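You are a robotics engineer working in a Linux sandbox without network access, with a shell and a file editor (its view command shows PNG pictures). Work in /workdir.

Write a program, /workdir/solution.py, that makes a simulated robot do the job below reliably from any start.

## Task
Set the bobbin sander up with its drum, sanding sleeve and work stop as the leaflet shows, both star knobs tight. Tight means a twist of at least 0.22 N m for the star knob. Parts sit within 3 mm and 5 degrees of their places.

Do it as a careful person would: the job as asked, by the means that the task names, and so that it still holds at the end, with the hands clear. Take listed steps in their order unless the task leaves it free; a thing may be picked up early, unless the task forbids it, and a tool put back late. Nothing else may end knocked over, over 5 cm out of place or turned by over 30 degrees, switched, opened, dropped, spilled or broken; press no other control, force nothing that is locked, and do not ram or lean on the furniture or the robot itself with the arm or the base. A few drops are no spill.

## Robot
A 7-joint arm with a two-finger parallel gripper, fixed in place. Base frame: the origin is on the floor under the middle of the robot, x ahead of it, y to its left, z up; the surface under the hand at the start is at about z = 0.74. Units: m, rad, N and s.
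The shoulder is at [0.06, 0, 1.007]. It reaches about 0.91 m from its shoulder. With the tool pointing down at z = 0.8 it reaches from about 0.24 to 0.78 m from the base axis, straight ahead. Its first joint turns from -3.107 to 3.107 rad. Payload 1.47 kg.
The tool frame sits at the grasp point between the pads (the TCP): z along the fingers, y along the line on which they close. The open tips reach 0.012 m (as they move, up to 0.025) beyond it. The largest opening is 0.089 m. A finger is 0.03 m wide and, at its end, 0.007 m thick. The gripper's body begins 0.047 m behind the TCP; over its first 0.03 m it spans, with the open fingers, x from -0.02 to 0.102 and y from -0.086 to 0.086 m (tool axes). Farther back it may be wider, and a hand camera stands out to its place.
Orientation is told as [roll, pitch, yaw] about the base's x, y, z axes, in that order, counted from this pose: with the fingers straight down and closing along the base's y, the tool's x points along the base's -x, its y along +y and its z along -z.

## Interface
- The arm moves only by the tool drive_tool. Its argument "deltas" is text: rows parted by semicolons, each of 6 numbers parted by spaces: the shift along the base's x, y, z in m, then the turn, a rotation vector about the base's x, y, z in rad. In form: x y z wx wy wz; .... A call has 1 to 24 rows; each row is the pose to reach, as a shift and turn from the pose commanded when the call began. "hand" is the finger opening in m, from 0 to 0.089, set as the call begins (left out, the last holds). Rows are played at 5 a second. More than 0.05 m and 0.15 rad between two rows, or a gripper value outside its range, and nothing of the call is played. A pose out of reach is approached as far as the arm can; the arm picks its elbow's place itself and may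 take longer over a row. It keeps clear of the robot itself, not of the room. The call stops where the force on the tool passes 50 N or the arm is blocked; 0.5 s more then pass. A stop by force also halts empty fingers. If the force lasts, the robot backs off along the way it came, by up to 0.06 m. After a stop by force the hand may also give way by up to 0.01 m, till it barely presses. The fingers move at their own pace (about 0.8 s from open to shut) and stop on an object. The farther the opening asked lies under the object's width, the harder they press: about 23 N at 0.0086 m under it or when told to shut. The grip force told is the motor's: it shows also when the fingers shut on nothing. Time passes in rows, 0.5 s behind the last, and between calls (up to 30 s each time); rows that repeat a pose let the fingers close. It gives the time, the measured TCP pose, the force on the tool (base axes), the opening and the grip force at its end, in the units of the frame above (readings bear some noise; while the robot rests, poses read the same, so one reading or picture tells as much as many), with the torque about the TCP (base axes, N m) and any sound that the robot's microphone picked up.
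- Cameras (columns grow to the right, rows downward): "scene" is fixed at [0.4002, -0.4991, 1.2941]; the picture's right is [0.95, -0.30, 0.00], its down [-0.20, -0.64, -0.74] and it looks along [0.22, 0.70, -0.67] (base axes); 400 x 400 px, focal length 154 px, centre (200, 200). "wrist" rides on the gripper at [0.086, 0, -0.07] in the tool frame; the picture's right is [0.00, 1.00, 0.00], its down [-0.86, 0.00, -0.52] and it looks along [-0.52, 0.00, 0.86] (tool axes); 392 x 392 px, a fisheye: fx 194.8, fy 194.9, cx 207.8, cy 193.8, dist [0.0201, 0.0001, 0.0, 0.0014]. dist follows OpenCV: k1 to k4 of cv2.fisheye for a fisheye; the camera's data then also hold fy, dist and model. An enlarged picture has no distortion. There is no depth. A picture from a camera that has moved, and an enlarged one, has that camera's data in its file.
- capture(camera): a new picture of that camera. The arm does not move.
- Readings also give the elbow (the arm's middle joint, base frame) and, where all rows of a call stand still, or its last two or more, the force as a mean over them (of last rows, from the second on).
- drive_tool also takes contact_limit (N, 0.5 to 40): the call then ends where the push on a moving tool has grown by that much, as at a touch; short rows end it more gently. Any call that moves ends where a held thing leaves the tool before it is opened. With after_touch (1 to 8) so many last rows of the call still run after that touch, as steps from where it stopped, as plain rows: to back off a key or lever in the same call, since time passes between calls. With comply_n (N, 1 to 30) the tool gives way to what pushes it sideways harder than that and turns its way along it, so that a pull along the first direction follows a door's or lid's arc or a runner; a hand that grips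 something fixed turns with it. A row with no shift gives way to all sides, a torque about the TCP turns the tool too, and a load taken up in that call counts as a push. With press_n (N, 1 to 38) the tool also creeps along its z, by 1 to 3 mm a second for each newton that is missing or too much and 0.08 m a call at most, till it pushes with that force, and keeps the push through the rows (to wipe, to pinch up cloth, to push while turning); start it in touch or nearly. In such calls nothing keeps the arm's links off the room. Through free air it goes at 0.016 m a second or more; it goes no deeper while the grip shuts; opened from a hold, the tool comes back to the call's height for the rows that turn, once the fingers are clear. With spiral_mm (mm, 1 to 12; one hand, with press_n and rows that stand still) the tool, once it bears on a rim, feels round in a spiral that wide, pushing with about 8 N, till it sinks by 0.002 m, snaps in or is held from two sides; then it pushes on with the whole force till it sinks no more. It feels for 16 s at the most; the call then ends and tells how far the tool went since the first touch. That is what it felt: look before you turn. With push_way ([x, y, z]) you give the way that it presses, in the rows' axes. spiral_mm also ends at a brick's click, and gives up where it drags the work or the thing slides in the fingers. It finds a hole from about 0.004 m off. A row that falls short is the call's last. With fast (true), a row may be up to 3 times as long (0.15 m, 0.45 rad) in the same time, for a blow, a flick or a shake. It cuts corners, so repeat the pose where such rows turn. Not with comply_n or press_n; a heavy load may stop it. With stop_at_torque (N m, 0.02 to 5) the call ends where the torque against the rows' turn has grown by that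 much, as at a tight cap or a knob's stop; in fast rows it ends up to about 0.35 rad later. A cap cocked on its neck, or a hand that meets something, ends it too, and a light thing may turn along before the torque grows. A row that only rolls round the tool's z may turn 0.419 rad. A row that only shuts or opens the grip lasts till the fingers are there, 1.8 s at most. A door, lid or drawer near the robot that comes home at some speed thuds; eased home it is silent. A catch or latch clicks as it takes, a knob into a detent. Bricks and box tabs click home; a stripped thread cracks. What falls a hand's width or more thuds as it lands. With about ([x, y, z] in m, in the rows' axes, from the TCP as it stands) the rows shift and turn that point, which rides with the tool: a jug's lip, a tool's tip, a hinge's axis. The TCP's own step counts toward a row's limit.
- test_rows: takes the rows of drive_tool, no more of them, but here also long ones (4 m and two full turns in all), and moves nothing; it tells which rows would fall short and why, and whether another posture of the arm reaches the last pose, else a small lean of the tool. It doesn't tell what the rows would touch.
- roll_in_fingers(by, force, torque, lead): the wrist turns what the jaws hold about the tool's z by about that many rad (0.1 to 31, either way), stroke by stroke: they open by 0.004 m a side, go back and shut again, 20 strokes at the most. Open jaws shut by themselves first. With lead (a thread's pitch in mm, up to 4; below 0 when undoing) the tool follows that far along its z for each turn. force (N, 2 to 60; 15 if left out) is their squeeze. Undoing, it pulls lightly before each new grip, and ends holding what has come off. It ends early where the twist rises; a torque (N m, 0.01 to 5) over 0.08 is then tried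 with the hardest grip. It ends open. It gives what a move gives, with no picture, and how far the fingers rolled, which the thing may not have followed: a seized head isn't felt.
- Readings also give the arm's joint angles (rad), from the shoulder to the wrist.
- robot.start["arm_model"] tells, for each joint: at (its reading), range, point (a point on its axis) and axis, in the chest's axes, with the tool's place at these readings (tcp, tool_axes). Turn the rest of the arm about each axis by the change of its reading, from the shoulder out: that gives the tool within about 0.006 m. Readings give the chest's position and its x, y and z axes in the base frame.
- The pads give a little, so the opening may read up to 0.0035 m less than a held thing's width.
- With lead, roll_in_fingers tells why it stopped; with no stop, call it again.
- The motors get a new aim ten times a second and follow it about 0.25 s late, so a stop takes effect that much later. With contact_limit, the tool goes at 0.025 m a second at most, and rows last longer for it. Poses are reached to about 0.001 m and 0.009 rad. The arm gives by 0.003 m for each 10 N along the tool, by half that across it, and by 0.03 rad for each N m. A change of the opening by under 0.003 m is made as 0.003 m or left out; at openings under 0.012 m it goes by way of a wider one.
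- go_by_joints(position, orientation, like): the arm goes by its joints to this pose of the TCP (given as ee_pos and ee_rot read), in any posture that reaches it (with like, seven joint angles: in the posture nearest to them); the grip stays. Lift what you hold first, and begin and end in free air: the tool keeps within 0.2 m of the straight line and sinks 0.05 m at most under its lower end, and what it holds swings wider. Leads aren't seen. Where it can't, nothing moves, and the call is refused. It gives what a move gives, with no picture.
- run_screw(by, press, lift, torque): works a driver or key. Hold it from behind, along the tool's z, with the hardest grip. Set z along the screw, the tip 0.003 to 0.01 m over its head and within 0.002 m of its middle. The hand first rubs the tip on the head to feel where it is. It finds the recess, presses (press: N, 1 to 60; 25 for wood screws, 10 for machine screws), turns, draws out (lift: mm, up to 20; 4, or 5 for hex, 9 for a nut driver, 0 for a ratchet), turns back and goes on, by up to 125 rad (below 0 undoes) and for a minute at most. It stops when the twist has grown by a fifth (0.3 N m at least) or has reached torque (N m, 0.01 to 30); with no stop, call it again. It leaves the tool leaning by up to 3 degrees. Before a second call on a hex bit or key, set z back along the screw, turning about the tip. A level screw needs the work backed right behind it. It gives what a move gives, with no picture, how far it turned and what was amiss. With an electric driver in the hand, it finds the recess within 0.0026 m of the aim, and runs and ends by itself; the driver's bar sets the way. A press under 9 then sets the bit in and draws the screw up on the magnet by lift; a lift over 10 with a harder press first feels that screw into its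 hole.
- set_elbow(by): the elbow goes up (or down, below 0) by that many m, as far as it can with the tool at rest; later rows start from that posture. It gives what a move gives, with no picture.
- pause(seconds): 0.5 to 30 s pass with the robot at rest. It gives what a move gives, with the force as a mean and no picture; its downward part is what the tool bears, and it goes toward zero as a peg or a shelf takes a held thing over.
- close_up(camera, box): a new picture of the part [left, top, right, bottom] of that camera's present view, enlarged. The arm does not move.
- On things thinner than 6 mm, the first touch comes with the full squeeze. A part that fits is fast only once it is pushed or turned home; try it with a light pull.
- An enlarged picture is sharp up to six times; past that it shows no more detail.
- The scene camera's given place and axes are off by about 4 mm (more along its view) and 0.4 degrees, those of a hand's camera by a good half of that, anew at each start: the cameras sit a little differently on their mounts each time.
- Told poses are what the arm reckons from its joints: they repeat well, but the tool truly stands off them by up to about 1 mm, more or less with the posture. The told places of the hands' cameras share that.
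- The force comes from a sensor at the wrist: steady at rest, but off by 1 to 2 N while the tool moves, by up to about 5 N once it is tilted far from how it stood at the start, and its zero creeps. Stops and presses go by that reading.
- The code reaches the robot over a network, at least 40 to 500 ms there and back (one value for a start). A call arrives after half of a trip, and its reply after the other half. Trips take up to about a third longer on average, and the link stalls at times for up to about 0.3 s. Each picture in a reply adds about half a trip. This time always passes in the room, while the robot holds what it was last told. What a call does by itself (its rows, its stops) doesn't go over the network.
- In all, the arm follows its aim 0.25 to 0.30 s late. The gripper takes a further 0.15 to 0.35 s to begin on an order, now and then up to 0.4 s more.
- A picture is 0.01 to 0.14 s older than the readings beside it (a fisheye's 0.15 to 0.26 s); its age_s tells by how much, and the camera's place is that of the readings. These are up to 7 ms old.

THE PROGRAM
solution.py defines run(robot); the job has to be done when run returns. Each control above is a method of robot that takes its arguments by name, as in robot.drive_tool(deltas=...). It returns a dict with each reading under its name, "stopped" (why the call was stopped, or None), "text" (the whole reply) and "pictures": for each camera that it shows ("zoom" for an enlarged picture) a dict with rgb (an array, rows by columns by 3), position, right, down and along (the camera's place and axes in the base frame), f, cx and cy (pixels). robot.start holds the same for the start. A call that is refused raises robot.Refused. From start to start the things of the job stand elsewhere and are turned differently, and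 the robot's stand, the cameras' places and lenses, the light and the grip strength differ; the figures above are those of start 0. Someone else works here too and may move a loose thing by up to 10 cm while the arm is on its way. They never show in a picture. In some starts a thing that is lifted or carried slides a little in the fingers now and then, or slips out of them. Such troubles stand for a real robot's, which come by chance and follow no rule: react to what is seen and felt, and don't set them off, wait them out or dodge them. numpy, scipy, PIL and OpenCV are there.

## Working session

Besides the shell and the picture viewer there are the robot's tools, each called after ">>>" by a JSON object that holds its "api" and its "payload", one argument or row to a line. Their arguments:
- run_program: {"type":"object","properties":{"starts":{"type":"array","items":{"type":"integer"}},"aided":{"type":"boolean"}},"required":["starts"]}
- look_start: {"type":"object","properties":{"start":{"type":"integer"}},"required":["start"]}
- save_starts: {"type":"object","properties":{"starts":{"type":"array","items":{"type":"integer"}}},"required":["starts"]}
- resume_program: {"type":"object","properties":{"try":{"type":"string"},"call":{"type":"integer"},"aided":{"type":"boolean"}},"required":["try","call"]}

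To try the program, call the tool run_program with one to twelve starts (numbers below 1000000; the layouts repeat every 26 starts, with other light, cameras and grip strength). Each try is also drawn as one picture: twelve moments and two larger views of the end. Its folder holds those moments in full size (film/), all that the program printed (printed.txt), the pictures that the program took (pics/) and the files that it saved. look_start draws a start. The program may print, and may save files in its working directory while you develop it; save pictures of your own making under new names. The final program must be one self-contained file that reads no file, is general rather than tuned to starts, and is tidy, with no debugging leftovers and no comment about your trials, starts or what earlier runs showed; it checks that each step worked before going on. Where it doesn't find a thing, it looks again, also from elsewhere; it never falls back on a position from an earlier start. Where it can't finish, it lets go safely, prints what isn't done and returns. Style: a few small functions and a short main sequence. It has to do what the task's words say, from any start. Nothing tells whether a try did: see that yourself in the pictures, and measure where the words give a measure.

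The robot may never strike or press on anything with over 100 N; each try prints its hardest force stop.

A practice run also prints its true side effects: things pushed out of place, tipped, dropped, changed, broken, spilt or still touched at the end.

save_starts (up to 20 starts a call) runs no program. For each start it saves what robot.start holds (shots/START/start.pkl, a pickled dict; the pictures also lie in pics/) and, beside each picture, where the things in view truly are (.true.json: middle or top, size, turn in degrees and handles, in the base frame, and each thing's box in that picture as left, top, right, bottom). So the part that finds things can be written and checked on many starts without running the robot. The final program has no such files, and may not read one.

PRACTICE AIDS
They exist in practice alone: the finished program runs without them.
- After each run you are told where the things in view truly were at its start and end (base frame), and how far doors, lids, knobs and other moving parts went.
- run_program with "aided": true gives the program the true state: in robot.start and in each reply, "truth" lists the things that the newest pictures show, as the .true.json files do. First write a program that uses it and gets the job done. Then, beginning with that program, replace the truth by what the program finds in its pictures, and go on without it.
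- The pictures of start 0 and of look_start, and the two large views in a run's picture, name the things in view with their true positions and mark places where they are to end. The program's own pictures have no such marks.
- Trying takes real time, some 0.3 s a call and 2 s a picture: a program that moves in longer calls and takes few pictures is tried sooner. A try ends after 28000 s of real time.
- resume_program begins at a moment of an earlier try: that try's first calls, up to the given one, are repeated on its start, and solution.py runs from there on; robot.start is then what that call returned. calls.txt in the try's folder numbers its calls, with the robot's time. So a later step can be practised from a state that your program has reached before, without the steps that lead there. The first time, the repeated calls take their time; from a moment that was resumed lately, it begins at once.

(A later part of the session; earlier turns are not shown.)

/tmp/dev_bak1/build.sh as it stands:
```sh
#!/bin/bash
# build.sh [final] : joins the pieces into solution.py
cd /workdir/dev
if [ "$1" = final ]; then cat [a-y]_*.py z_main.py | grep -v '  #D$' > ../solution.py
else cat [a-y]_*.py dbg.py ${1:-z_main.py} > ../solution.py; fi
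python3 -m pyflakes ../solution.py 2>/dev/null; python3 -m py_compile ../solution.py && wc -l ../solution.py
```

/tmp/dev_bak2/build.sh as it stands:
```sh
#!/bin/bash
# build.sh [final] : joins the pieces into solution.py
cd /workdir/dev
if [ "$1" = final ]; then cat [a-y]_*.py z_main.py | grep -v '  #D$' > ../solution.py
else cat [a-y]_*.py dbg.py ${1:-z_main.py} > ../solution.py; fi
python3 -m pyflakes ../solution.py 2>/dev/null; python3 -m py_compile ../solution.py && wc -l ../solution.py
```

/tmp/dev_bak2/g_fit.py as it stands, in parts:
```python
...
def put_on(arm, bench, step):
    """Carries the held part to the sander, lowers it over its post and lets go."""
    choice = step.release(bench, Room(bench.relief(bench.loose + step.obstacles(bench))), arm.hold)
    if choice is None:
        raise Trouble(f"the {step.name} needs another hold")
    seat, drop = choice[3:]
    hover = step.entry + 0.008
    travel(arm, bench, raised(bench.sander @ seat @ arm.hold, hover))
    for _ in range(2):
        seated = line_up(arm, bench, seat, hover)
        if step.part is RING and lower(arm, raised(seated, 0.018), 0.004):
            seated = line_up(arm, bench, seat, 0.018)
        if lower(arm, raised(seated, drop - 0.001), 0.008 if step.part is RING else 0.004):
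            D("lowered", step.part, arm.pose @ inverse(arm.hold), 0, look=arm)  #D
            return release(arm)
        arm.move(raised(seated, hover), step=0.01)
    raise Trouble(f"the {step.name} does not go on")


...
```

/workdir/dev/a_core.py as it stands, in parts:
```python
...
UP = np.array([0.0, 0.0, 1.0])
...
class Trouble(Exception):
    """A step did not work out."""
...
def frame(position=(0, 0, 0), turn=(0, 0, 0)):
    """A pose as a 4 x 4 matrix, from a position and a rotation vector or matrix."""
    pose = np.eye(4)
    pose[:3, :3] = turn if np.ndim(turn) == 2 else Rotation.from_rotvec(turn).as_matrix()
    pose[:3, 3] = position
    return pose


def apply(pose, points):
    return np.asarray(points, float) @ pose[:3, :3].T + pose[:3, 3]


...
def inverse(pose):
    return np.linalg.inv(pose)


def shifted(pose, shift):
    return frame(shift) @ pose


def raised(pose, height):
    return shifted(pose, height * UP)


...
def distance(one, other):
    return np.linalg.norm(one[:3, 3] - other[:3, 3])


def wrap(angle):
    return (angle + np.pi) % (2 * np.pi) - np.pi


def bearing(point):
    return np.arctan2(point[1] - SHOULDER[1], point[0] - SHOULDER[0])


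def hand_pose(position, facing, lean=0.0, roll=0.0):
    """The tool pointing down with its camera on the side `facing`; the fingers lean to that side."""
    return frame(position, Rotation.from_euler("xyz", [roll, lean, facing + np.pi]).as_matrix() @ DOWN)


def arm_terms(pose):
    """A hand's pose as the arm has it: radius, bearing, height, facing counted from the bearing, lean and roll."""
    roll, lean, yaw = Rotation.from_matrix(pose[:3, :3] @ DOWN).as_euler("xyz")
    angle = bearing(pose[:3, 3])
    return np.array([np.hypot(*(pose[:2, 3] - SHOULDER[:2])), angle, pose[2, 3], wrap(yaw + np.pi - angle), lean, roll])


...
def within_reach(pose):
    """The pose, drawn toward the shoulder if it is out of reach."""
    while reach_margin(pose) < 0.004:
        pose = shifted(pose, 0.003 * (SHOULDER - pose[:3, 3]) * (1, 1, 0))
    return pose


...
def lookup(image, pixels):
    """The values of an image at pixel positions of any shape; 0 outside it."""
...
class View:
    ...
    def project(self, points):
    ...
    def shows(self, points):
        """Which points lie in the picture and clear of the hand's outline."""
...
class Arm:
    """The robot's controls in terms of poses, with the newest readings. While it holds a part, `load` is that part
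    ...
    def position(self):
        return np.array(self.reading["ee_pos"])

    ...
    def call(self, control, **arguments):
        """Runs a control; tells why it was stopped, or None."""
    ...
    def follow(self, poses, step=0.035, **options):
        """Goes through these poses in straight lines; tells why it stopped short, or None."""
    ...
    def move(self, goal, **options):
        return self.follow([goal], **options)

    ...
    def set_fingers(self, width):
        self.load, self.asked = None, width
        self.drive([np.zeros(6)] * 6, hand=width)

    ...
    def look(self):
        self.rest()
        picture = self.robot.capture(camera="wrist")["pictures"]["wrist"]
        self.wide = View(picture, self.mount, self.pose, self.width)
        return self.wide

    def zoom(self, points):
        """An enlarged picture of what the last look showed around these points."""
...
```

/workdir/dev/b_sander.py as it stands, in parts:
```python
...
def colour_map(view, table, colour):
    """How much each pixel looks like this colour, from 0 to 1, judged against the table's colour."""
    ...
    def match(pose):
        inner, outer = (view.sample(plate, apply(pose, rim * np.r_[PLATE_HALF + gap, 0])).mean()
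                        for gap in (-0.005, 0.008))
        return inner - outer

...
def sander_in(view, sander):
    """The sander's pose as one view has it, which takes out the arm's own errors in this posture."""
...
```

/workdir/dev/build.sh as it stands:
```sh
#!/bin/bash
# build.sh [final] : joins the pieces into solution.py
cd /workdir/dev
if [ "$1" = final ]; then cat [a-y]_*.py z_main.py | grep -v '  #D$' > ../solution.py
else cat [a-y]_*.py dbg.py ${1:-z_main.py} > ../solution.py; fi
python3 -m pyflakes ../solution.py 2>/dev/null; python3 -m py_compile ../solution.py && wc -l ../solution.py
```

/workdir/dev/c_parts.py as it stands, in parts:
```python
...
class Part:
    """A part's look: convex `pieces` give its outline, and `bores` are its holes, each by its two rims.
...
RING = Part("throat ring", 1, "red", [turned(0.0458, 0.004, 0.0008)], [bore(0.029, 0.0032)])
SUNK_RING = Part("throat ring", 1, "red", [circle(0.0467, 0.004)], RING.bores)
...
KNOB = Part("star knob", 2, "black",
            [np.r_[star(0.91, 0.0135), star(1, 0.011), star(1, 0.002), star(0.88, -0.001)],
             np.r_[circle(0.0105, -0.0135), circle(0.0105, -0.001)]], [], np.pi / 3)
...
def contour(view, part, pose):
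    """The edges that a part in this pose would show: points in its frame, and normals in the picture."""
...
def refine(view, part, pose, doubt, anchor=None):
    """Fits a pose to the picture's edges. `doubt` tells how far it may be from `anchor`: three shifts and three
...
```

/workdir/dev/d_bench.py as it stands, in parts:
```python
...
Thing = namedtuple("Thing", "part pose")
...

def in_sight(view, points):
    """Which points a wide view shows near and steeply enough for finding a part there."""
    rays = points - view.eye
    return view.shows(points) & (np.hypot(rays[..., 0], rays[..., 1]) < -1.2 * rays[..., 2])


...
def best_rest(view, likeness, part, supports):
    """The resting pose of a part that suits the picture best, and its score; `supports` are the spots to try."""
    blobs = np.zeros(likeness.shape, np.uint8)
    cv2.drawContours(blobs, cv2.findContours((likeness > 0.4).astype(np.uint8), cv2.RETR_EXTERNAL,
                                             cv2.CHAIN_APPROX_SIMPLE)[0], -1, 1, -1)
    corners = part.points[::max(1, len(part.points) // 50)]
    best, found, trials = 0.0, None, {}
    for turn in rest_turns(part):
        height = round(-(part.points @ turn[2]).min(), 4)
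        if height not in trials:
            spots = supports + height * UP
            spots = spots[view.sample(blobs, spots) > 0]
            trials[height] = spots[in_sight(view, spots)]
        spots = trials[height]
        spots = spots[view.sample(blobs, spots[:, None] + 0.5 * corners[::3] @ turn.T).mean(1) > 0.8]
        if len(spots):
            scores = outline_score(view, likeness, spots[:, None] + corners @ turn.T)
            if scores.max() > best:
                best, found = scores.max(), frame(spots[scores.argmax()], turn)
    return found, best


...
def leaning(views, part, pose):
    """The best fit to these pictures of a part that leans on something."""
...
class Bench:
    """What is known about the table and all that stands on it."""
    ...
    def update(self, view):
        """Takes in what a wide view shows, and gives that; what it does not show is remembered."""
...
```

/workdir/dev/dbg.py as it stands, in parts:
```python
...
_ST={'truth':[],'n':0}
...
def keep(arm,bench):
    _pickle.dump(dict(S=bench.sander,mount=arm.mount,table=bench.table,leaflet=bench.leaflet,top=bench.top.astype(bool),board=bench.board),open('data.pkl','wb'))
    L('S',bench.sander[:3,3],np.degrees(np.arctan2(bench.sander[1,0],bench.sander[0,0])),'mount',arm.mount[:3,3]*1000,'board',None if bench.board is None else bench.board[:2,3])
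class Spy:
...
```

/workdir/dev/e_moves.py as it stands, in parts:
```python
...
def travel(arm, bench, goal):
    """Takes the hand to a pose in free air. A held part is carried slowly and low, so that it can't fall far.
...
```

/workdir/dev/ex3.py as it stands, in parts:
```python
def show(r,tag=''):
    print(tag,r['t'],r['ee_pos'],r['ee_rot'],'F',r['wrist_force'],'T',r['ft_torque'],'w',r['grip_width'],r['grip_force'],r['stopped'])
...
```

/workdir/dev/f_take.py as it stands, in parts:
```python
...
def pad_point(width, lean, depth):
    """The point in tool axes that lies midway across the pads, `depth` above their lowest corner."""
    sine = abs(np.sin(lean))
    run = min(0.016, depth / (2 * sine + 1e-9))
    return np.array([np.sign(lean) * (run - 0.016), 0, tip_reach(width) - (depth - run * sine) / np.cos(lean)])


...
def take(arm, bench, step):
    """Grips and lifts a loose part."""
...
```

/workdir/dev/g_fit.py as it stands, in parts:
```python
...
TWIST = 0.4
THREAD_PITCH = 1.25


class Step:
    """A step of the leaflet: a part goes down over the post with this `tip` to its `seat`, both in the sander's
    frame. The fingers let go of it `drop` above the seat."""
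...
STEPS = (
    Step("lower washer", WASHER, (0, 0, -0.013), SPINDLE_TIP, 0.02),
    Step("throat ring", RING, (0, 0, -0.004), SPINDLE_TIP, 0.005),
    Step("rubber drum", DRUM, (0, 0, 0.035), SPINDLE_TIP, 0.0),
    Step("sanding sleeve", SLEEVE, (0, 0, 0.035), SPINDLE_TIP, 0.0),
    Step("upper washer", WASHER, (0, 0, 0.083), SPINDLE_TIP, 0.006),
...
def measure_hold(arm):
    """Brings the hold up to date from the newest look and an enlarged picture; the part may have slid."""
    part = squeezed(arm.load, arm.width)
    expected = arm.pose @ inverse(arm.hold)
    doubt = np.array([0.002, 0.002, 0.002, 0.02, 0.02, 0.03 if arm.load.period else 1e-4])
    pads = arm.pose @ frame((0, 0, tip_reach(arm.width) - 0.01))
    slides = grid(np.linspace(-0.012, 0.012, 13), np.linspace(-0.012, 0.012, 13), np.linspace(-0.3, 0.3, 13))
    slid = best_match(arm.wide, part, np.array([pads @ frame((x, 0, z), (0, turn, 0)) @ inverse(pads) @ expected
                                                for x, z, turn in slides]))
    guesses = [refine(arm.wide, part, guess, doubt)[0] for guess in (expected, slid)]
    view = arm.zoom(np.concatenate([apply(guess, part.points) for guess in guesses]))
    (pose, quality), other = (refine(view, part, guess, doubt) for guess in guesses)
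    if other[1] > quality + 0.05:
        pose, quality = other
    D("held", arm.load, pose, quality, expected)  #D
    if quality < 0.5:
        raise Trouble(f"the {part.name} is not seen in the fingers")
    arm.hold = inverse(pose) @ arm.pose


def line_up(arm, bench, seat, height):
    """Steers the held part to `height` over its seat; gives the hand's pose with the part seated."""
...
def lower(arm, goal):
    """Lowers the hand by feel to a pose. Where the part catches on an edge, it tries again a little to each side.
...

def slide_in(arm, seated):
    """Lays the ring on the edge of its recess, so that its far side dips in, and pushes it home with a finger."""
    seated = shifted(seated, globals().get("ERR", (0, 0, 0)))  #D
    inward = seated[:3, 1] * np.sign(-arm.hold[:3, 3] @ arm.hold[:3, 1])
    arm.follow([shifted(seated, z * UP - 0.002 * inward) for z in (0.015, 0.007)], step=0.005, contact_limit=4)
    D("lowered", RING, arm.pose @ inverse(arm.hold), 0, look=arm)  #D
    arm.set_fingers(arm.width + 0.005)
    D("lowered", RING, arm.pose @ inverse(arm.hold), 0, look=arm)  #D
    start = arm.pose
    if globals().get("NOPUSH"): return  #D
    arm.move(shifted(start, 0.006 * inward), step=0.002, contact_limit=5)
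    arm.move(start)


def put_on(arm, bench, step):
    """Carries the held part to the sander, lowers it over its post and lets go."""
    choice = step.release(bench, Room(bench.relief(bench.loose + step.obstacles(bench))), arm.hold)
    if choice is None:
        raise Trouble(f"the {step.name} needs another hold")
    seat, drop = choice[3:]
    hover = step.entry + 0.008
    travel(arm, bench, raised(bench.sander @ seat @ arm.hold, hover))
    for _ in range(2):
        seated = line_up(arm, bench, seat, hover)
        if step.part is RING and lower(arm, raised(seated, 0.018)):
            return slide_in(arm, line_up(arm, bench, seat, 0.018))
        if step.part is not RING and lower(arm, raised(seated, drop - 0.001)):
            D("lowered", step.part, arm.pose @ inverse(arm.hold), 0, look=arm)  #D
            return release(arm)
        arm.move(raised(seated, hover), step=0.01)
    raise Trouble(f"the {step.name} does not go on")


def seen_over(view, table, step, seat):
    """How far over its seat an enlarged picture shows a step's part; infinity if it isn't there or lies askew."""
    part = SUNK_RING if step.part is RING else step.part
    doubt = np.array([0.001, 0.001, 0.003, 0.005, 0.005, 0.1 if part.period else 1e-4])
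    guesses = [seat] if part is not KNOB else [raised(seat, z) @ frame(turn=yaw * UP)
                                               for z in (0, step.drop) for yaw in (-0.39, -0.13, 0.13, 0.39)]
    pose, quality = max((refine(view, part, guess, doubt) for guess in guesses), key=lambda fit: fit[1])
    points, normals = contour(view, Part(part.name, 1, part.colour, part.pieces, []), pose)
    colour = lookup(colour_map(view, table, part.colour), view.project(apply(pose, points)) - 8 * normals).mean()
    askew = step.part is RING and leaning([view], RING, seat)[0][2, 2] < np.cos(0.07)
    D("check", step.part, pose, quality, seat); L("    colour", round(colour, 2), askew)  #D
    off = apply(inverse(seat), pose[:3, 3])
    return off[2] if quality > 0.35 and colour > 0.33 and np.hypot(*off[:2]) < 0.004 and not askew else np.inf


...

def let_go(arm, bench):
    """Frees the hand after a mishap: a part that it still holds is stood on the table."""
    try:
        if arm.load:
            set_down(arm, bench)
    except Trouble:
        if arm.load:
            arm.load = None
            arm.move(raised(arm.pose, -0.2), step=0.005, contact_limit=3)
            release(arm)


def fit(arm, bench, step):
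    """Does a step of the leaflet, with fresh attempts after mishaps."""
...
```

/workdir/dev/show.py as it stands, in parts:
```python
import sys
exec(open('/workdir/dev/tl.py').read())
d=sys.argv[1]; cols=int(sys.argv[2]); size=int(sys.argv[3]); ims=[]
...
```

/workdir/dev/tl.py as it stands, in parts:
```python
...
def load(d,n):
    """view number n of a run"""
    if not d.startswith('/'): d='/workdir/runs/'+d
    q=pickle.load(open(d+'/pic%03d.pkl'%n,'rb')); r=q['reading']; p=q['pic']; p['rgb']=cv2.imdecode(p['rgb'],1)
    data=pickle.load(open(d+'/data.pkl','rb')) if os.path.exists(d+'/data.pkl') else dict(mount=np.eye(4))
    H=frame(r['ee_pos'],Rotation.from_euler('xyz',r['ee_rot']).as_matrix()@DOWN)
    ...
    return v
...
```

```bash
cd /workdir; dev/lg 017_start3 "left" 75 | grep -v "pause\|NOTE" | cut -c1-200 | head -48
```

```text
    left -0.2 try 0 [ 0.   0.3 -0.9]
    held throat ring @38 [0.6048 0.0106 0.779 ] q=0.83 tilt=[ 0.1 -0.1] off=[-0.  -0.  -0.2] rot=[ 0.3 -0.2  0. ] | true [0.605, 0.011, 0.778] tilt 0 yaw -102.0 err=[-0.2 -0.4  1. ]
    line_up 0.45 0.005 [-0.1592 -0.63    0.809 ]
  #39 drive {'cl': 4, 'n': 3} t=191.3 p=[0.6004, -0.0277, 0.7967] r=[-0.009, 0.805, 3.135] F=[-0.5, -0.5, -0.5] w=0.016 g=20.1 stopped in row 3: CONTACT
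    lowered throat ring @42 [0.607  0.0093 0.7705] q=0.00 tilt=[-0.2  0.1] | true [0.607, 0.009, 0.77] tilt 0 yaw -102.0 err=[-0.   0.3  0.5]
  #43 drive {'hand': 0.021, 'n': 6} t=195.8 p=[0.5999, -0.0278, 0.7967] r=[-0.011, 0.805, 3.135] F=[-0.4, -0.4, -0.7] w=0.0213 g=0.1
    lowered throat ring @45 [0.6064 0.0092 0.7706] q=0.00 tilt=[-0.2 -0. ] | true [0.607, 0.009, 0.767] tilt 7 yaw -102.0 err=[-0.6  0.2  3.6]
  #46 drive {'cl': 5, 'n': 4} t=198.4 p=[0.5988, -0.0233, 0.7963] r=[-0.007, 0.803, 3.135] F=[-0.6, -3.3, -0.1] w=0.0216 g=2.0 
  #47 drive {'n': 1} t=199.5 p=[0.601, -0.026, 0.7969] r=[-0.014, 0.81, 3.138] F=[-0.3, 0.0, -0.3] w=0.0213 g=0.1 
  #48 drive {'n': 4} t=201.0 p=[0.6006, -0.0259, 0.9068] r=[-0.012, 0.808, 3.14] F=[0.3, -0.5, -0.5] w=0.0213 g=0.1 
  #49 drive {'hand': 0.089, 'n': 13} t=205.0 p=[0.5095, -0.0216, 1.0999] r=[-0.005, 0.702, 3.091] F=[0.1, 0.0, -0.3] w=0.0885 g=0.1 
  #50 go_by {} t=206.4 p=[0.4798, -0.0198, 1.0997] r=[0.0, 0.352, 3.096] F=[0.4, 0.2, -0.4] w=0.0885 g=0.1 
  #51 drive {'hand': 0.089, 'n': 11} t=209.2 p=[0.6046, 0.0102, 0.9302] r=[0.002, -0.002, -3.122] F=[0.2, -0.6, -0.4] w=0.0885 g=0.0 
    check throat ring @55 [0.605  0.0105 0.763 ] q=0.76 tilt=[-0.   0.1] off=[ 0.3 -0.3  2.2] rot=[-0.1 -0.   0. ] | true [0.606, 0.01, 0.767] tilt 6 yaw -100.0 err=[-1.   0.5 -4. ]
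    colour 0.93 True
  #56 drive {'hand': 0.089, 'n': 8} t=214.2 p=[0.6046, 0.011, 0.9289] r=[0.001, -0.002, -2.524] F=[0.9, -0.5, -0.7] w=0.0885 g=0.0 
    check throat ring @59 [0.605  0.011  0.7634] q=0.69 tilt=[-0.1  0.1] off=[0.6 0.1 2.5] rot=[-0.1 -0.1  0. ] | true [0.606, 0.01, 0.767] tilt 6 yaw -100.0 err=[-1.   1.  -3.6]
    colour 0.93 True
    spot work stop [0.4718 0.2415 0.751 ] 1.0 0.52 0.26 False
    spot star knob [ 0.7522 -0.2188  0.7535] 1.0 0.57 0.42 False
TROUBLE the throat ring is not on its seat
  #64 drive {'hand': 0.089, 'n': 8} t=221.4 p=[0.6049, 0.0109, 0.9303] r=[-0.003, 0.005, -3.122] F=[0.3, -0.4, -0.4] w=0.0885 g=0.0 
    check throat ring @67 [0.6051 0.0108 0.7623] q=0.76 tilt=[-0.   0.1] off=[ 0.3 -0.1  1.8] rot=[-0.1 -0.   0. ] | true [0.606, 0.01, 0.767] tilt 6 yaw -100.0 err=[-0.9  0.8 -4.7]
    colour 0.93 True
  #68 drive {'hand': 0.089, 'n': 8} t=225.2 p=[0.6047, 0.0107, 0.9292] r=[0.002, 0.0, -2.52] F=[0.4, -0.2, -0.3] w=0.0885 g=0.0 
    check throat ring @72 [0.6049 0.0109 0.7633] q=0.69 tilt=[-0.1  0.1] off=[ 0.5 -0.   2.7] rot=[-0.1 -0.1  0. ] | true [0.606, 0.01, 0.767] tilt 6 yaw -100.0 err=[-1.1  0.9 -3.7]
    colour 0.93 True
    spot work stop [0.4973 0.2815 0.7509] 1.0 0.54 0.41 False
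    spot star knob [ 0.7518 -0.2189  0.7535] 1.0 0.58 0.43 False
  #73 drive {'hand': 0.089, 'n': 20} t=233.3 p=[0.4664, -0.2155, 1.06] r=[0.004, 0.445, 2.654] F=[0.3, -0.3, -1.0] w=0.0885 g=0.1 
    spot work stop [ 0.6032 -0.2111  0.751 ] 1.0 0.76 0.91 True
    spot sanding sleeve [ 0.3502 -0.2792  0.7848] 1.0 0.83 0.94 True
    spot rubber drum [ 0.7591 -0.2318  0.785 ] 1.0 0.95 1.0 True
    spot star knob [ 0.4952 -0.3057  0.7535] 1.0 0.97 1.0 True
    spot star knob [ 0.6057 -0.3318  0.7535] 1.0 0.96 1.0 True
  #76 drive {'hand': 0.089, 'n': 20} t=241.4 p=[0.5064, 0.1113, 1.0601] r=[-0.003, 0.452, -2.901] F=[0.6, 0.4, -0.8] w=0.0885 g=0.1 
  #77 drive {'hand': 0.089, 'n': 7} t=243.4 p=[0.4686, 0.2112, 1.0601] r=[0.003, 0.448, -2.665] F=[0.4, 0.3, -0.4] w=0.0885 g=0.1 
    spot work stop [ 0.6042 -0.2107  0.751 ] 1.0 0.72 0.89 True
    spot washer [0.4094 0.3037 0.7471] 1.0 0.88 0.75 True
  #81 drive {'hand': 0.089, 'n': 14} t=250.3 p=[0.5196, 0.0092, 1.0601] r=[-0.007, 0.448, -3.122] F=[0.2, 0.1, 0.1] w=0.0885 g=0.0 
    spot throat ring [0.6037 0.0108 0.7744] 1.0 0.97 1.0 True
    spot work stop [ 0.6034 -0.2107  0.751 ] 1.0 0.75 0.75 True
    spot sanding sleeve [ 0.3383 -0.2975  0.767 ] -0.0 0.62 0.73 True
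    spot rubber drum [ 0.7589 -0.2319  0.785 ] 1.0 0.96 1.0 True
    spot star knob [ 0.4946 -0.3055  0.7535] 1.0 1.0 1.0 True
    spot star knob [ 0.6054 -0.3314  0.7535] 1.0 0.95 1.0 True
    spot washer [0.4081 0.3127 0.7506] 1.0 0.97 0.97 True
    hold throat ring 1.5 [ 0.5377 -0.0497  0.8013  0.0497  0.8001 -0.    ] (0.026,) 0.329
```

```bash
cd /workdir; grep -n "^1[23][0-9] " runs/017_start3/calls.txt | head -20 | tr '\n' ';'; cat > dev/ex7.py <<'E'
def restore(robot, run_name, done):
    robot = Spy(robot); arm = Arm(robot)
    data=_pickle.load(open('/workdir/runs/'+run_name+'/data.pkl','rb')); B=Bench.__new__(Bench)
    B.table,B.sander,B.top,B.leaflet,B.loose=data['table'],data['S'],data['top'].astype(np.float32),data['leaflet'],[]
    B.board,B.failed_grips=data.get('board'),[]
    B.fitted=[Thing(s.part,B.sander@s.seat) for s in STEPS[:done]]
    arm.mount=data['mount']; keep(arm,B)
    return arm,B
def ring_truth(arm):
    arm.look(); return [(t['centre'],t['tilt']) for t in _ST['truth'] if t['name']=='throat ring']
def run(robot):
    exec(open('/workdir/dev/params.txt').read(),globals())
    arm,bench=restore(robot,RUN,1)
    seat=sander_in(arm.look(),bench.sander)@STEPS[1].seat
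    view=arm.zoom(apply(seat,np.r_[RING.points,1.5*RING.points]))
    pose,q=leaning([view],RING,seat)
    high=np.arctan2(-pose[1,2],-pose[0,2])
    print('tilt',np.degrees(np.arccos(pose[2,2])),'high side',np.degrees(high),q,ring_truth(arm))
    out=np.array([np.cos(high),np.sin(high),0])
    b=bearing(seat[:3,3]); facing=b+min((wrap(high+s*np.pi/2-b) for s in (-1,1)),key=abs)
    def tool(r,z):
        h=hand_pose((0,0,0),facing,0.8); h[:3,3]=seat[:3,3]+r*out+(0.004+z)*UP-apply(h,pad_point(0,0.8,1e-5)); return h
    travel(arm,bench,tool(0.04,0.11)); arm.set_fingers(0.0)
    if MODE=='press':
        arm.move(tool(0.039,0.015))
        for f in (4,8,12):
            arm.move(tool(0.039,-0.008),step=0.003,contact_limit=f)
            print(f,(arm.position[2]-tool(0.039,0)[2,3])*1000,arm.force,ring_truth(arm))
    else:
        arm.follow([tool(0.058,0.05),tool(0.058,0.003)],contact_limit=4)
        for r in (0.054,0.052,0.050):
            arm.move(tool(r,0.003),step=0.002,contact_limit=6); print(r,arm.force,ring_truth(arm))
    arm.move(raised(arm.pose,0.1))
E
echo "RUN='016_start3';MODE='press'" > dev/params.txt; dev/build.sh ex7.py
```

```text
120:120 195.8 s drive_tool;121:121 196.9 s pause;122:122 197.0 s capture;123:123 198.4 s drive_tool;124:124 199.5 s drive_tool;125:125 201.0 s drive_tool;126:126 205.0 s drive_tool;127:127 206.4 s go_by_joints;128:128 209.2 s drive_tool;129:129 210.3 s pause;130:130 211.4 s pause;131:131 211.5 s capture;132:132 211.6 s close_up;133:133 214.2 s drive_tool;134:134 215.2 s pause;135:135 215.3 s capture;136:136 215.5 s close_up;137:137 217.8 s pause;138:138 217.9 s capture;139:139 219.0 s pause;1441 ../solution.py
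```

>>> {"api": "resume_program", "payload": {
  "try": "017_start3",
  "call": 132,
  "aided": true
}}

```text
start 3: the program ran to its end; ended at 237 s after 21 calls; force stops 0; side effects: none; picture: runs/018_start3/film.png
truly, at the start (base frame, m): drum washer middle [0.416, 0.299, 0.765], turned -72.0 degrees; throat ring middle [0.522, 0.287, 0.766], turned -72.0 degrees; rubber drum middle [0.76, -0.233, 0.785], turned -102.0 degrees; sanding sleeve middle [0.351, -0.28, 0.785], turned -73.0 degrees; drum washer middle [0.442, 0.216, 0.765], turned -72.0 degrees; work stop middle [0.604, -0.212, 0.751], turned 120.0 degrees; star knob middle [0.606, -0.333, 0.753], turned 123.0 degrees; star knob middle [0.495, -0.307, 0.753], turned -20.0 degrees; parts board middle [0.481, 0.274, 0.753], turned -72.0 degrees
truly, at the end (base frame, m): drum washer middle [0.416, 0.299, 0.765], turned -72.0 degrees; throat ring middle [0.605, 0.01, 0.762], turned -100.0 degrees; rubber drum middle [0.76, -0.233, 0.785], turned -102.0 degrees; sanding sleeve middle [0.351, -0.28, 0.785], turned -73.0 degrees; drum washer middle [0.605, 0.01, 0.753], turned -117.0 degrees; work stop middle [0.604, -0.212, 0.751], turned 120.0 degrees; star knob middle [0.606, -0.333, 0.753], turned 123.0 degrees; star knob middle [0.495, -0.307, 0.753], turned -20.0 degrees; leaflet middle [0.853, 0.109, 0.873], turned -73.0 degrees; parts board middle [0.481, 0.274, 0.753], turned -72.0 degrees
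tilt 6.570179121518266 high side -2.635908023575948 0.9234667420387268 [([0.606, 0.01, 0.767], 6)]
4 -0.0976847275564463 [-0.4  0.1  0.7] [([0.605, 0.011, 0.762], 0)]
8 0.10231527244353167 [ 0.  -0.2  0.1] [([0.605, 0.01, 0.762], 0)]
12 0.002315272443542682 [-0.1  0.2  0.1] [([0.605, 0.01, 0.762], 0)]
```

```bash
cd /workdir; python3 - <<'E'
def sub(f,a,b):
    s=open('dev/'+f).read(); assert s.count(a)==1,(f,a,s.count(a)); open('dev/'+f,'w').write(s.replace(a,b))
s=open('dev/g_fit.py').read()
i,j=s.index('def slide_in('),s.index('def put_on(')
s=s[:i]+s[j:]
i,j=s.index('def seen_over('),s.index('def let_go(')
s=s[:i]+'''def seen_at(view, table, step, seat):
    """The pose of a step's part in an enlarged picture of its seat; None if it is not there."""
    part = SUNK_RING if step.part is RING else step.part
    doubt = np.array([0.001, 0.001, 0.003, 0.005, 0.005, 0.1 if part.period else 1e-4])
    guesses = [seat] if part is not KNOB else [raised(seat, z) @ frame(turn=yaw * UP)
                                               for z in (0, step.drop) for yaw in (-0.39, -0.13, 0.13, 0.39)]
    pose, quality = max((refine(view, part, guess, doubt) for guess in guesses), key=lambda fit: fit[1])
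    points, normals = contour(view, Part(part.name, 1, part.colour, part.pieces, []), pose)
    colour = lookup(colour_map(view, table, part.colour), view.project(apply(pose, points)) - 8 * normals).mean()
    D("check", step.part, pose, quality, seat); L("    colour", round(colour, 2))  #D
    if colour > 0.33 and step.part is RING:
        tilted, better = leaning([view], RING, seat)
        if better > 0.6 and tilted[2, 2] < np.cos(0.07):
            pose, quality = tilted, better
            D("check", step.part, pose, quality, seat)  #D
    off = apply(inverse(seat), pose[:3, 3])
    return pose if quality > 0.35 and colour > 0.33 and np.hypot(*off[:2]) < 0.006 and off[2] < 0.013 else None


def inspect(arm, bench, step):
    """Looks at a step's place from above, and from another side if its part does not show.
    Gives the seat and the part's pose, or None."""
    centre = apply(bench.sander, step.seat[:3, 3])
    for facing in bearing(centre) + np.array([0, 0.6]):
        travel(arm, bench, within_reach(hand_pose((*centre[:2], bench.sander[2, 3] + 0.165), facing)))
        seat = sander_in(arm.look(), bench.sander) @ step.seat
        view = arm.zoom(apply(seat, np.r_[step.part.points, 1.5 * step.part.points]))
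        pose = seen_at(view, bench.table, step, seat)
        if pose is not None:
            return Sighting(seat, pose, pose[2, 3] - seat[2, 3])
    bench.update(arm.wide)


def press_home(arm, bench, sighting):
    """Presses the raised side of the ring down into its recess with the shut fingers."""
    centre = sighting.seat[:3, 3] + RING.half[2] * UP
    side = np.arctan2(-sighting.pose[1, 2], -sighting.pose[0, 2])
    facing = min(side + np.pi / 2, side - np.pi / 2, key=lambda angle: abs(wrap(angle - bearing(centre))))
    hand = hand_pose((0, 0, 0), facing, 0.8)
    hand[:3, 3] = centre - apply(hand, pad_point(0, 0.8, 0))
    outward = np.array([np.cos(side), np.sin(side), 0])
    over_it, on_it, home = (shifted(hand, radius * outward + z * UP)
                            for radius, z in ((0.042, 0.1), (0.042, 0.012), (0.037, -0.003)))
    travel(arm, bench, raised(over_it, 0.03))
    arm.set_fingers(0)
    arm.follow([on_it, home], step=0.01, contact_limit=8)
    arm.follow([on_it, over_it])


def tighten(arm, bench, step, sighting):
    """Screws a knob down in half turns, till the twist has twice risen to TWIST."""
    centre, height = sighting.seat[:3, 3], sighting.height
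    angle = bearing(centre)
    first = np.pi / 2
    if step.seat[1, 3]:
        spindle = bench.sander[:2, 3] - centre[:2]
        first = np.clip(wrap(np.arctan2(spindle[1], spindle[0]) - angle) + np.pi + 0.8, first, 2.9)
    travel(arm, bench, hand_pose(centre + 0.07 * UP, angle + first))
    arm.set_fingers(0.054)
    grip = hand_pose(centre + (height + 0.023) * UP, angle + first)
    arm.move(grip, step=0.01, contact_limit=4)
    if distance(arm.pose, grip) > 0.004:
        raise Trouble(f"the fingers touched something beside the {step.name}")
    for stroke in range(24):
        stops = 0
        while "torque asked" in (arm.call("roll_in_fingers", by=np.pi, torque=TWIST, lead=THREAD_PITCH) or ""):
            stops += 1
            if stops == 2:
                L("    strokes", stroke)  #D
                return
        height = max(0, height - THREAD_PITCH / 2000)
        arm.follow([hand_pose(centre + (height + 0.023) * UP, angle + facing)
                    for facing in np.linspace(arm_terms(arm.pose)[3], first, 4)], hand=0.054)
    raise Trouble(f"the {step.name} does not get tight")


def carry_out(arm, bench, step, afresh):
    """One attempt at a step. After a mishap it first looks whether the part has got onto its post."""
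    sighting = None if afresh else inspect(arm, bench, step)
    if not sighting:
        take(arm, bench, step)
        put_on(arm, bench, step)
        sighting = inspect(arm, bench, step)
    if sighting and step.part is RING and sighting.height > SEATED:
        press_home(arm, bench, sighting)
        sighting = inspect(arm, bench, step)
    if sighting and step.part is KNOB:
        tighten(arm, bench, step, sighting)
        sighting = inspect(arm, bench, step)
    if not sighting or sighting.height > SEATED:
        raise Trouble(f"the {step.name} is not on its seat")


'''+s[j:]
open('dev/g_fit.py','w').write(s)
sub('g_fit.py','''            return slide_in(arm, line_up(arm, bench, seat, 0.018))
        if step.part is not RING and lower(''','''            seated = line_up(arm, bench, seat, 0.018)
            seated = shifted(seated, globals().get("ERR", (0, 0, 0)))  #D
        if lower(''')
sub('g_fit.py','SPINDLE_TIP, 0.005),','SPINDLE_TIP, 0.007),')
sub('g_fit.py','''THREAD_PITCH = 1.25
''','''THREAD_PITCH = 1.25
SEATED = 0.0035

Sighting = namedtuple("Sighting", "seat pose height")
''')
E
cat > /tmp/chk.py <<'E'
import sys
exec(open('/workdir/dev/tl.py').read())
LOG=[]
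def D(tag,part,pose,q,seat): LOG.append(f"q={q:.2f} off={apply(inverse(seat),pose[:3,3])*1000} t={np.degrees(np.arccos(min(1,pose[2,2]))):.1f}")
def L(*a): LOG.append(' '.join(map(str,a)).strip())
rows=[]
for d in sorted(sum((glob.glob('/workdir/runs/'+p) for p in sys.argv[1:]),[])):
    step=None; cnt={}
    for l in open(d+'/log.txt'):
        if l.startswith('STEP'): step=[s for s in STEPS if s.name==l[5:].strip()][0]
        m=re.match(r'    check .* @(\d+)',l)
        if not m or step is None: continue
        n=int(m[1]); q=pickle.load(open(d+'/note%03d_check.pkl'%n,'rb')); seat=q['expected']; t=q['true']
        there=t is not None and np.linalg.norm(t['centre']-seat[:3,3])<0.014
        cnt[step.name,there]=cnt.get((step.name,there),0)+1
        if cnt[step.name,there]>3: continue
        v=load(d,n); LOG.clear(); p=seen_at(v,v.data['table'],step,seat)
        rows.append((STEPS.index(step),there,f"{step.name[:12]:12} {os.path.basename(d)}:{n} true={(t['centre'][2]-seat[2,3])*1000 if there else np.nan:.1f} "+' '.join(LOG)+('' if (p is not None)==there else ' WRONG')))
for r in sorted(rows): print(r[2])
E
python3 /tmp/chk.py '01[567]*' | cut -c1-170
```

```text
lower washer 016_start6:90 true=nan q=0.12 off=[ 0.39 -0.15  1.03] t=0.0 colour 0.1
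lower washer 015_start1:68 true=0.1 q=0.62 off=[-0.37 -0.3  -0.8 ] t=0.1 colour 1.0
lower washer 015_start2:76 true=1.8 q=0.61 off=[-0.15  0.03 -0.5 ] t=0.1 colour 1.0
lower washer 015_start3:72 true=-0.3 q=0.61 off=[-0.34 -0.24 -0.74] t=0.1 colour 1.0
lower washer 015_start4:73 true=1.0 q=0.57 off=[-0.57 -0.24 -0.41] t=0.1 colour 1.0
lower washer 016_start2:75 true=1.4 q=0.61 off=[-0.26 -0.35 -0.31] t=0.1 colour 1.0
lower washer 016_start3:77 true=1.4 q=0.59 off=[-0.46 -0.24 -0.84] t=0.1 colour 1.0
lower washer 016_start5:78 true=1.4 q=0.58 off=[-2.    0.01 -4.15] t=0.1 colour 1.0
lower washer 016_start5:86 true=1.6 q=0.61 off=[-0.25  0.07 -0.67] t=0.1 colour 1.0
lower washer 016_start6:130 true=0.2 q=0.60 off=[-0.5  -0.04 -0.96] t=0.1 colour 1.0
throat ring  015_start1:107 true=0.2 q=0.88 off=[-0.18 -0.23  1.38] t=0.0 colour 0.94 q=0.83 off=[ 1.   -0.2   6.35] t=5.5
throat ring  015_start2:110 true=1.0 q=0.90 off=[-0.06 -0.04  0.81] t=0.0 colour 0.94
throat ring  015_start3:111 true=-0.1 q=0.89 off=[-0.15 -0.11  1.09] t=0.0 colour 0.93
throat ring  015_start4:116 true=-0.1 q=0.91 off=[-0.21 -0.18  1.21] t=0.1 colour 0.94 q=0.80 off=[ 0.94 -0.21  6.22] t=5.4
throat ring  016_start2:112 true=1.1 q=0.92 off=[-0.27 -0.13  1.09] t=0.1 colour 0.94
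throat ring  016_start3:111 true=5.2 q=0.73 off=[0.24 0.23 2.21] t=0.1 colour 0.94 q=0.86 off=[1.32 0.15 7.47] t=6.8
throat ring  016_start5:120 true=1.3 q=0.88 off=[-0.48 -0.06  1.07] t=0.1 colour 0.94
throat ring  016_start6:173 true=0.2 q=0.84 off=[-0.3  -0.18  0.92] t=0.1 colour 0.94 q=0.77 off=[ 0.88 -0.08  6.  ] t=5.2
throat ring  017_start3:55 true=6.2 q=0.76 off=[ 0.26 -0.28  2.25] t=0.1 colour 0.93 q=0.93 off=[ 1.55 -0.26  8.07] t=6.7
throat ring  017_start3:59 true=6.2 q=0.69 off=[0.56 0.12 2.54] t=0.2 colour 0.93 q=0.85 off=[1.43 0.84 7.95] t=7.1
throat ring  017_start3:67 true=6.5 q=0.76 off=[ 0.29 -0.06  1.81] t=0.1 colour 0.93 q=0.93 off=[ 1.57 -0.04  7.63] t=6.9
rubber drum  015_start4:148 true=nan q=0.19 off=[ 1.88 -0.38  0.27] t=0.2 colour 0.05
rubber drum  015_start1:141 true=0.5 q=0.90 off=[ 0.1  -0.26  0.88] t=0.0 colour 0.57
rubber drum  015_start2:157 true=1.2 q=0.86 off=[-0.83  0.35  0.65] t=0.1 colour 0.57
rubber drum  015_start3:138 true=0.2 q=0.87 off=[-0.11 -0.68  1.01] t=0.0 colour 0.56
rubber drum  015_start4:182 true=0.1 q=0.87 off=[ 0.03 -0.37  0.67] t=0.1 colour 0.57
rubber drum  016_start2:143 true=1.2 q=0.84 off=[-0.43  0.55  0.47] t=0.0 colour 0.58
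rubber drum  016_start3:145 true=1.2 q=0.82 off=[-0.27  0.1   0.84] t=0.0 colour 0.54
rubber drum  016_start5:153 true=1.5 q=0.83 off=[-0.01 -0.23  0.52] t=0.1 colour 0.56
rubber drum  016_start6:222 true=0.1 q=0.80 off=[-0.66  0.65  0.33] t=0.0 colour 0.54
sanding slee 015_start2:168 true=nan q=0.38 off=[-1.94  0.29 -3.71] t=0.1 colour 0.23
sanding slee 015_start2:178 true=nan q=0.39 off=[-2.03  0.11 -3.67] t=0.2 colour 0.21
sanding slee 015_start2:189 true=nan q=0.40 off=[-2.03  0.12 -3.91] t=0.2 colour 0.23
sanding slee 015_start1:175 true=-0.1 q=0.94 off=[-0.6  -0.36 -0.66] t=0.5 colour 0.87
sanding slee 015_start3:169 true=-0.0 q=0.93 off=[-0.61 -0.84 -0.18] t=0.6 colour 0.96
sanding slee 015_start4:212 true=0.0 q=0.96 off=[-0.17 -0.18 -0.83] t=0.4 colour 0.7
sanding slee 016_start2:173 true=1.1 q=0.93 off=[-0.93 -0.2  -0.63] t=0.3 colour 0.81
sanding slee 016_start3:173 true=1.3 q=0.89 off=[-1.09  0.39 -0.59] t=0.2 colour 0.86
sanding slee 016_start5:227 true=1.6 q=0.94 off=[-0.94 -0.36 -0.77] t=0.5 colour 0.83
sanding slee 016_start6:252 true=0.1 q=0.94 off=[-0.51  0.31 -0.85] t=0.4 colour 0.69
upper washer 015_start3:177 true=nan q=0.59 off=[-1.08 -0.54 -5.51] t=0.2 colour 0.0
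upper washer 015_start3:185 true=nan q=0.55 off=[-1.38 -0.68 -5.93] t=0.2 colour 0.0
upper washer 015_start3:193 true=nan q=0.57 off=[-1.07 -0.64 -5.59] t=0.2 colour 0.0
upper washer 015_start1:211 true=0.3 q=0.88 off=[-0.69 -0.42  1.14] t=0.2 colour 1.0
upper washer 015_start4:245 true=0.4 q=0.67 off=[ 1.32 -0.11  3.06] t=0.3 colour 0.96
upper washer 016_start2:205 true=1.3 q=0.86 off=[-0.16  0.25  1.18] t=0.2 colour 1.0
upper washer 016_start3:209 true=1.3 q=0.89 off=[-0.21 -0.23  1.01] t=0.2 colour 1.0
upper washer 016_start5:259 true=1.7 q=0.79 off=[-0.34  0.45  0.88] t=0.2 colour 1.0
upper washer 016_start6:284 true=-0.1 q=0.85 off=[0.58 0.11 1.28] t=0.2 colour 1.0
spindle's st 015_start1:237 true=nan q=0.15 off=[ 0.02  0.15 -1.19] t=0.0 colour 0.07
spindle's st 015_start1:271 true=7.7 q=0.78 off=[ 0.28 -0.14  8.62] t=0.0 colour 0.99
spindle's st 015_start1:317 true=-0.2 q=0.63 off=[-0.13 -0.17  0.5 ] t=0.0 colour 1.0
spindle's st 015_start4:280 true=7.8 q=0.84 off=[0.33 0.4  8.5 ] t=0.0 colour 1.0
spindle's st 015_start4:326 true=-0.7 q=0.63 off=[0.15 0.45 0.5 ] t=0.0 colour 1.0
spindle's st 016_start2:236 true=8.7 q=0.82 off=[0.59 0.02 8.65] t=0.0 colour 1.0
spindle's st 016_start2:282 true=0.6 q=0.67 off=[0.17 0.04 0.18] t=0.0 colour 1.0
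spindle's st 016_start3:238 true=8.7 q=0.80 off=[ 0.43 -0.17  8.56] t=0.0 colour 0.99
spindle's st 016_start3:285 true=0.8 q=0.62 off=[ 0.27 -0.24  0.66] t=0.0 colour 1.0
spindle's st 016_start5:288 true=8.9 q=0.75 off=[0.25 0.4  8.37] t=0.0 colour 1.0
spindle's st 016_start5:334 true=1.2 q=0.58 off=[0.11 0.07 0.72] t=0.0 colour 1.0
spindle's st 016_start6:330 true=7.8 q=0.71 off=[0.15 0.2  8.39] t=0.0 colour 0.99
spindle's st 016_start6:376 true=-0.4 q=0.54 off=[ 0.13  0.19 -0.11] t=0.0 colour 1.0
spindle's st 016_start6:384 true=-0.0 q=0.56 off=[-0.15  0.26  0.19] t=0.0 colour 1.0
work stop    015_start1:346 true=nan q=0.07 off=[-0.53 -0.4   2.04] t=0.0 colour 0.0
work stop    016_start2:304 true=nan q=0.04 off=[-0.28  0.12  0.2 ] t=0.0 colour 0.0
work stop    015_start1:375 true=-0.0 q=0.94 off=[-1.75  0.26 -2.3 ] t=0.0 colour 0.99
work stop    015_start4:369 true=-0.8 q=0.90 off=[-2.39  0.15 -1.86] t=0.0 colour 0.99
work stop    016_start2:346 true=0.7 q=0.95 off=[-1.67  0.33 -2.3 ] t=0.1 colour 0.99
work stop    016_start3:330 true=0.9 q=0.96 off=[-2.2  -0.96 -1.8 ] t=0.0 colour 0.99
work stop    016_start5:365 true=0.8 q=0.94 off=[-1.47 -0.26 -2.46] t=0.0 colour 1.0
work stop    016_start6:510 true=-0.4 q=0.93 off=[-1.7   0.21 -1.78] t=0.0 colour 0.99
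stud's star  015_start4:397 true=nan q=0.17 off=[-0.   -0.4   0.85] t=0.0 colour 0.0
stud's star  015_start1:404 true=7.7 q=0.67 off=[-0.1   0.05  7.34] t=0.1 colour 0.94
stud's star  015_start1:452 true=-0.4 q=0.71 off=[0.02 0.05 0.22] t=0.1 colour 0.94
stud's star  015_start4:433 true=6.2 q=0.65 off=[-0.18  0.03  6.61] t=0.1 colour 0.96
stud's star  015_start4:477 true=-1.5 q=0.68 off=[-0.32  0.1  -0.5 ] t=0.0 colour 0.94
stud's star  016_start2:387 true=8.3 q=0.66 off=[-0.08 -0.01  7.06] t=0.1 colour 0.93
stud's star  016_start2:435 true=0.1 q=0.64 off=[ 0.19  0.18 -0.25] t=0.1 colour 0.93
stud's star  016_start3:368 true=8.5 q=0.69 off=[-0.21  0.1   6.81] t=0.1 colour 0.94
stud's star  016_start3:417 true=0.5 q=0.71 off=[-0.24 -0.1  -0.19] t=0.0 colour 0.95
stud's star  016_start5:409 true=8.1 q=0.74 off=[-0.45 -0.06  6.31] t=0.0 colour 0.95
stud's star  016_start5:457 true=0.0 q=0.70 off=[ 0.02  0.03 -0.56] t=0.0 colour 0.94
stud's star  016_start6:545 true=6.9 q=0.69 off=[-0.32 -0.02  6.45] t=0.1 colour 0.93
stud's star  016_start6:594 true=-0.7 q=0.70 off=[ 0.16  0.23 -0.26] t=0.0 colour 0.92
```

```bash
cd /workdir; python3 - <<'E'
def sub(f,a,b):
    s=open('dev/'+f).read(); assert s.count(a)==1,(f,a,s.count(a)); open('dev/'+f,'w').write(s.replace(a,b))
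sub('g_fit.py','''    if colour > 0.33 and step.part is RING:
        tilted, better = leaning([view], RING, seat)
        if better > 0.6 and tilted[2, 2] < np.cos(0.07):
            pose, quality = tilted, better
            D("check", step.part, pose, quality, seat)  #D
    off = apply(inverse(seat), pose[:3, 3])
    return pose if quality > 0.35 and colour > 0.33 and np.hypot(*off[:2]) < 0.006 and off[2] < 0.013 else None
''','''    if min(quality, colour) < 0.3 or quality + colour < 1.05 or np.linalg.norm((pose - seat)[:2, 3]) > 0.005:
        return None
    tilted, better = leaning([view], RING, seat) if step.part is RING else (pose, 0)
    L("    tilted", tilted[:3, 3] - seat[:3, 3], np.degrees(tilted[:2, 2]), better) if better else 0  #D
    askew = better > quality + 0.03 and tilted[2, 2] < np.cos(0.07)
    return Sighting(seat[:3, 3], (tilted if askew else pose)[2, 3] - seat[2, 3], tilted[:3, 2])
''')
sub('g_fit.py','''    """The pose of a step's part in an enlarged picture of its seat; None if it is not there."""''','''    """What an enlarged picture of its seat shows of a step's part; None if it is not there."""''')
sub('g_fit.py','''if its part does not show.
    Gives the seat and the part's pose, or None."""''','''if its part does not show."""''')
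sub('g_fit.py','''        pose = seen_at(view, bench.table, step, seat)
        if pose is not None:
            return Sighting(seat, pose, pose[2, 3] - seat[2, 3])
''','''        sighting = seen_at(view, bench.table, step, seat)
        if sighting:
            return sighting
''')
sub('g_fit.py','''SEATED = 0.0035

Sighting = namedtuple("Sighting", "seat pose height")''','''
# The middle of a seat, how far over it the part is seen, and the part's axis.
Sighting = namedtuple("Sighting", "centre height axis")''')
sub('g_fit.py','''def press_home(arm, bench, sighting):
    """Presses the raised side of the ring down into its recess with the shut fingers."""
    centre = sighting.seat[:3, 3] + RING.half[2] * UP
    side = np.arctan2(-sighting.pose[1, 2], -sighting.pose[0, 2])
''','''def press_home(arm, bench, sighting):
    """Presses the higher side of the ring down into its recess with the shut fingers."""
    centre = sighting.centre + RING.half[2] * UP
    side = np.arctan2(-sighting.axis[1], -sighting.axis[0])
''')
sub('g_fit.py','centre, height = sighting.seat[:3, 3], sighting.height','centre, height, _ = sighting')
sub('g_fit.py','''    if sighting and step.part is RING and sighting.height > SEATED:
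        press_home(arm, bench, sighting)
        sighting = inspect(arm, bench, step)
    if sighting and step.part is KNOB:
        tighten(arm, bench, step, sighting)
        sighting = inspect(arm, bench, step)
    if not sighting or sighting.height > SEATED:''','''    if sighting and step.part in (RING, KNOB):
        (press_home if step.part is RING else tighten)(arm, bench, step, sighting)
        sighting = inspect(arm, bench, step)
    if not sighting or sighting.height > 0.005:''')
sub('g_fit.py','def press_home(arm, bench, sighting):','def press_home(arm, bench, step, sighting):')
sub('g_fit.py','sighting.centre + RING.half[2] * UP','sighting.centre + step.part.half[2] * UP')
sub('d_bench.py','''def in_sight(view, points):
    """Which points a wide view shows near and steeply enough for finding a part there."""
    rays = points - view.eye
    return view.shows(points) & (np.hypot(rays[..., 0], rays[..., 1]) < -1.2 * rays[..., 2])''','''def in_sight(view, points, slant=1.2):
    """Which points a wide view shows near and steeply enough for finding a part there."""
    rays = points - view.eye
    return view.shows(points) & (np.hypot(rays[..., 0], rays[..., 1]) < -slant * rays[..., 2])''')
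sub('d_bench.py','trials[height] = spots[in_sight(view, spots)]','trials[height] = spots[in_sight(view, spots, 1.2 if turn[2, 2] > 0.99 else 1.0)]')
E
echo "RUN='016_start3';DONE=1;COUNT=1;ERR=(-0.0015,-0.0015,0)" > dev/params.txt; dev/build.sh ex6.py
```

```text
1429 ../solution.py
```

>>> {"api": "resume_program", "payload": {
  "try": "016_start3",
  "call": 77,
  "aided": true
}}

```text
start 3: the program ran to its end; ended at 227 s after 56 calls; force stops 0; side effects: none; picture: runs/019_start3/film.png
truly, at the start (base frame, m): drum washer middle [0.416, 0.299, 0.765], turned -72.0 degrees; throat ring middle [0.522, 0.287, 0.766], turned -72.0 degrees; rubber drum middle [0.76, -0.233, 0.785], turned -102.0 degrees; sanding sleeve middle [0.351, -0.28, 0.785], turned -73.0 degrees; drum washer middle [0.442, 0.216, 0.765], turned -72.0 degrees; work stop middle [0.604, -0.212, 0.751], turned 120.0 degrees; star knob middle [0.606, -0.333, 0.753], turned 123.0 degrees; star knob middle [0.495, -0.307, 0.753], turned -20.0 degrees; parts board middle [0.481, 0.274, 0.753], turned -72.0 degrees
truly, at the end (base frame, m): drum washer middle [0.416, 0.299, 0.765], turned -72.0 degrees; throat ring middle [0.605, 0.01, 0.762], turned -102.0 degrees; rubber drum middle [0.76, -0.233, 0.785], turned -102.0 degrees; sanding sleeve middle [0.351, -0.28, 0.785], turned -73.0 degrees; drum washer middle [0.605, 0.01, 0.753], turned -117.0 degrees; work stop middle [0.604, -0.212, 0.751], turned 120.0 degrees; star knob middle [0.606, -0.333, 0.753], turned 123.0 degrees; star knob middle [0.495, -0.307, 0.753], turned -20.0 degrees; leaflet middle [0.853, 0.109, 0.873], turned -73.0 degrees; parts board middle [0.481, 0.274, 0.753], turned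 -72.0 degrees
```

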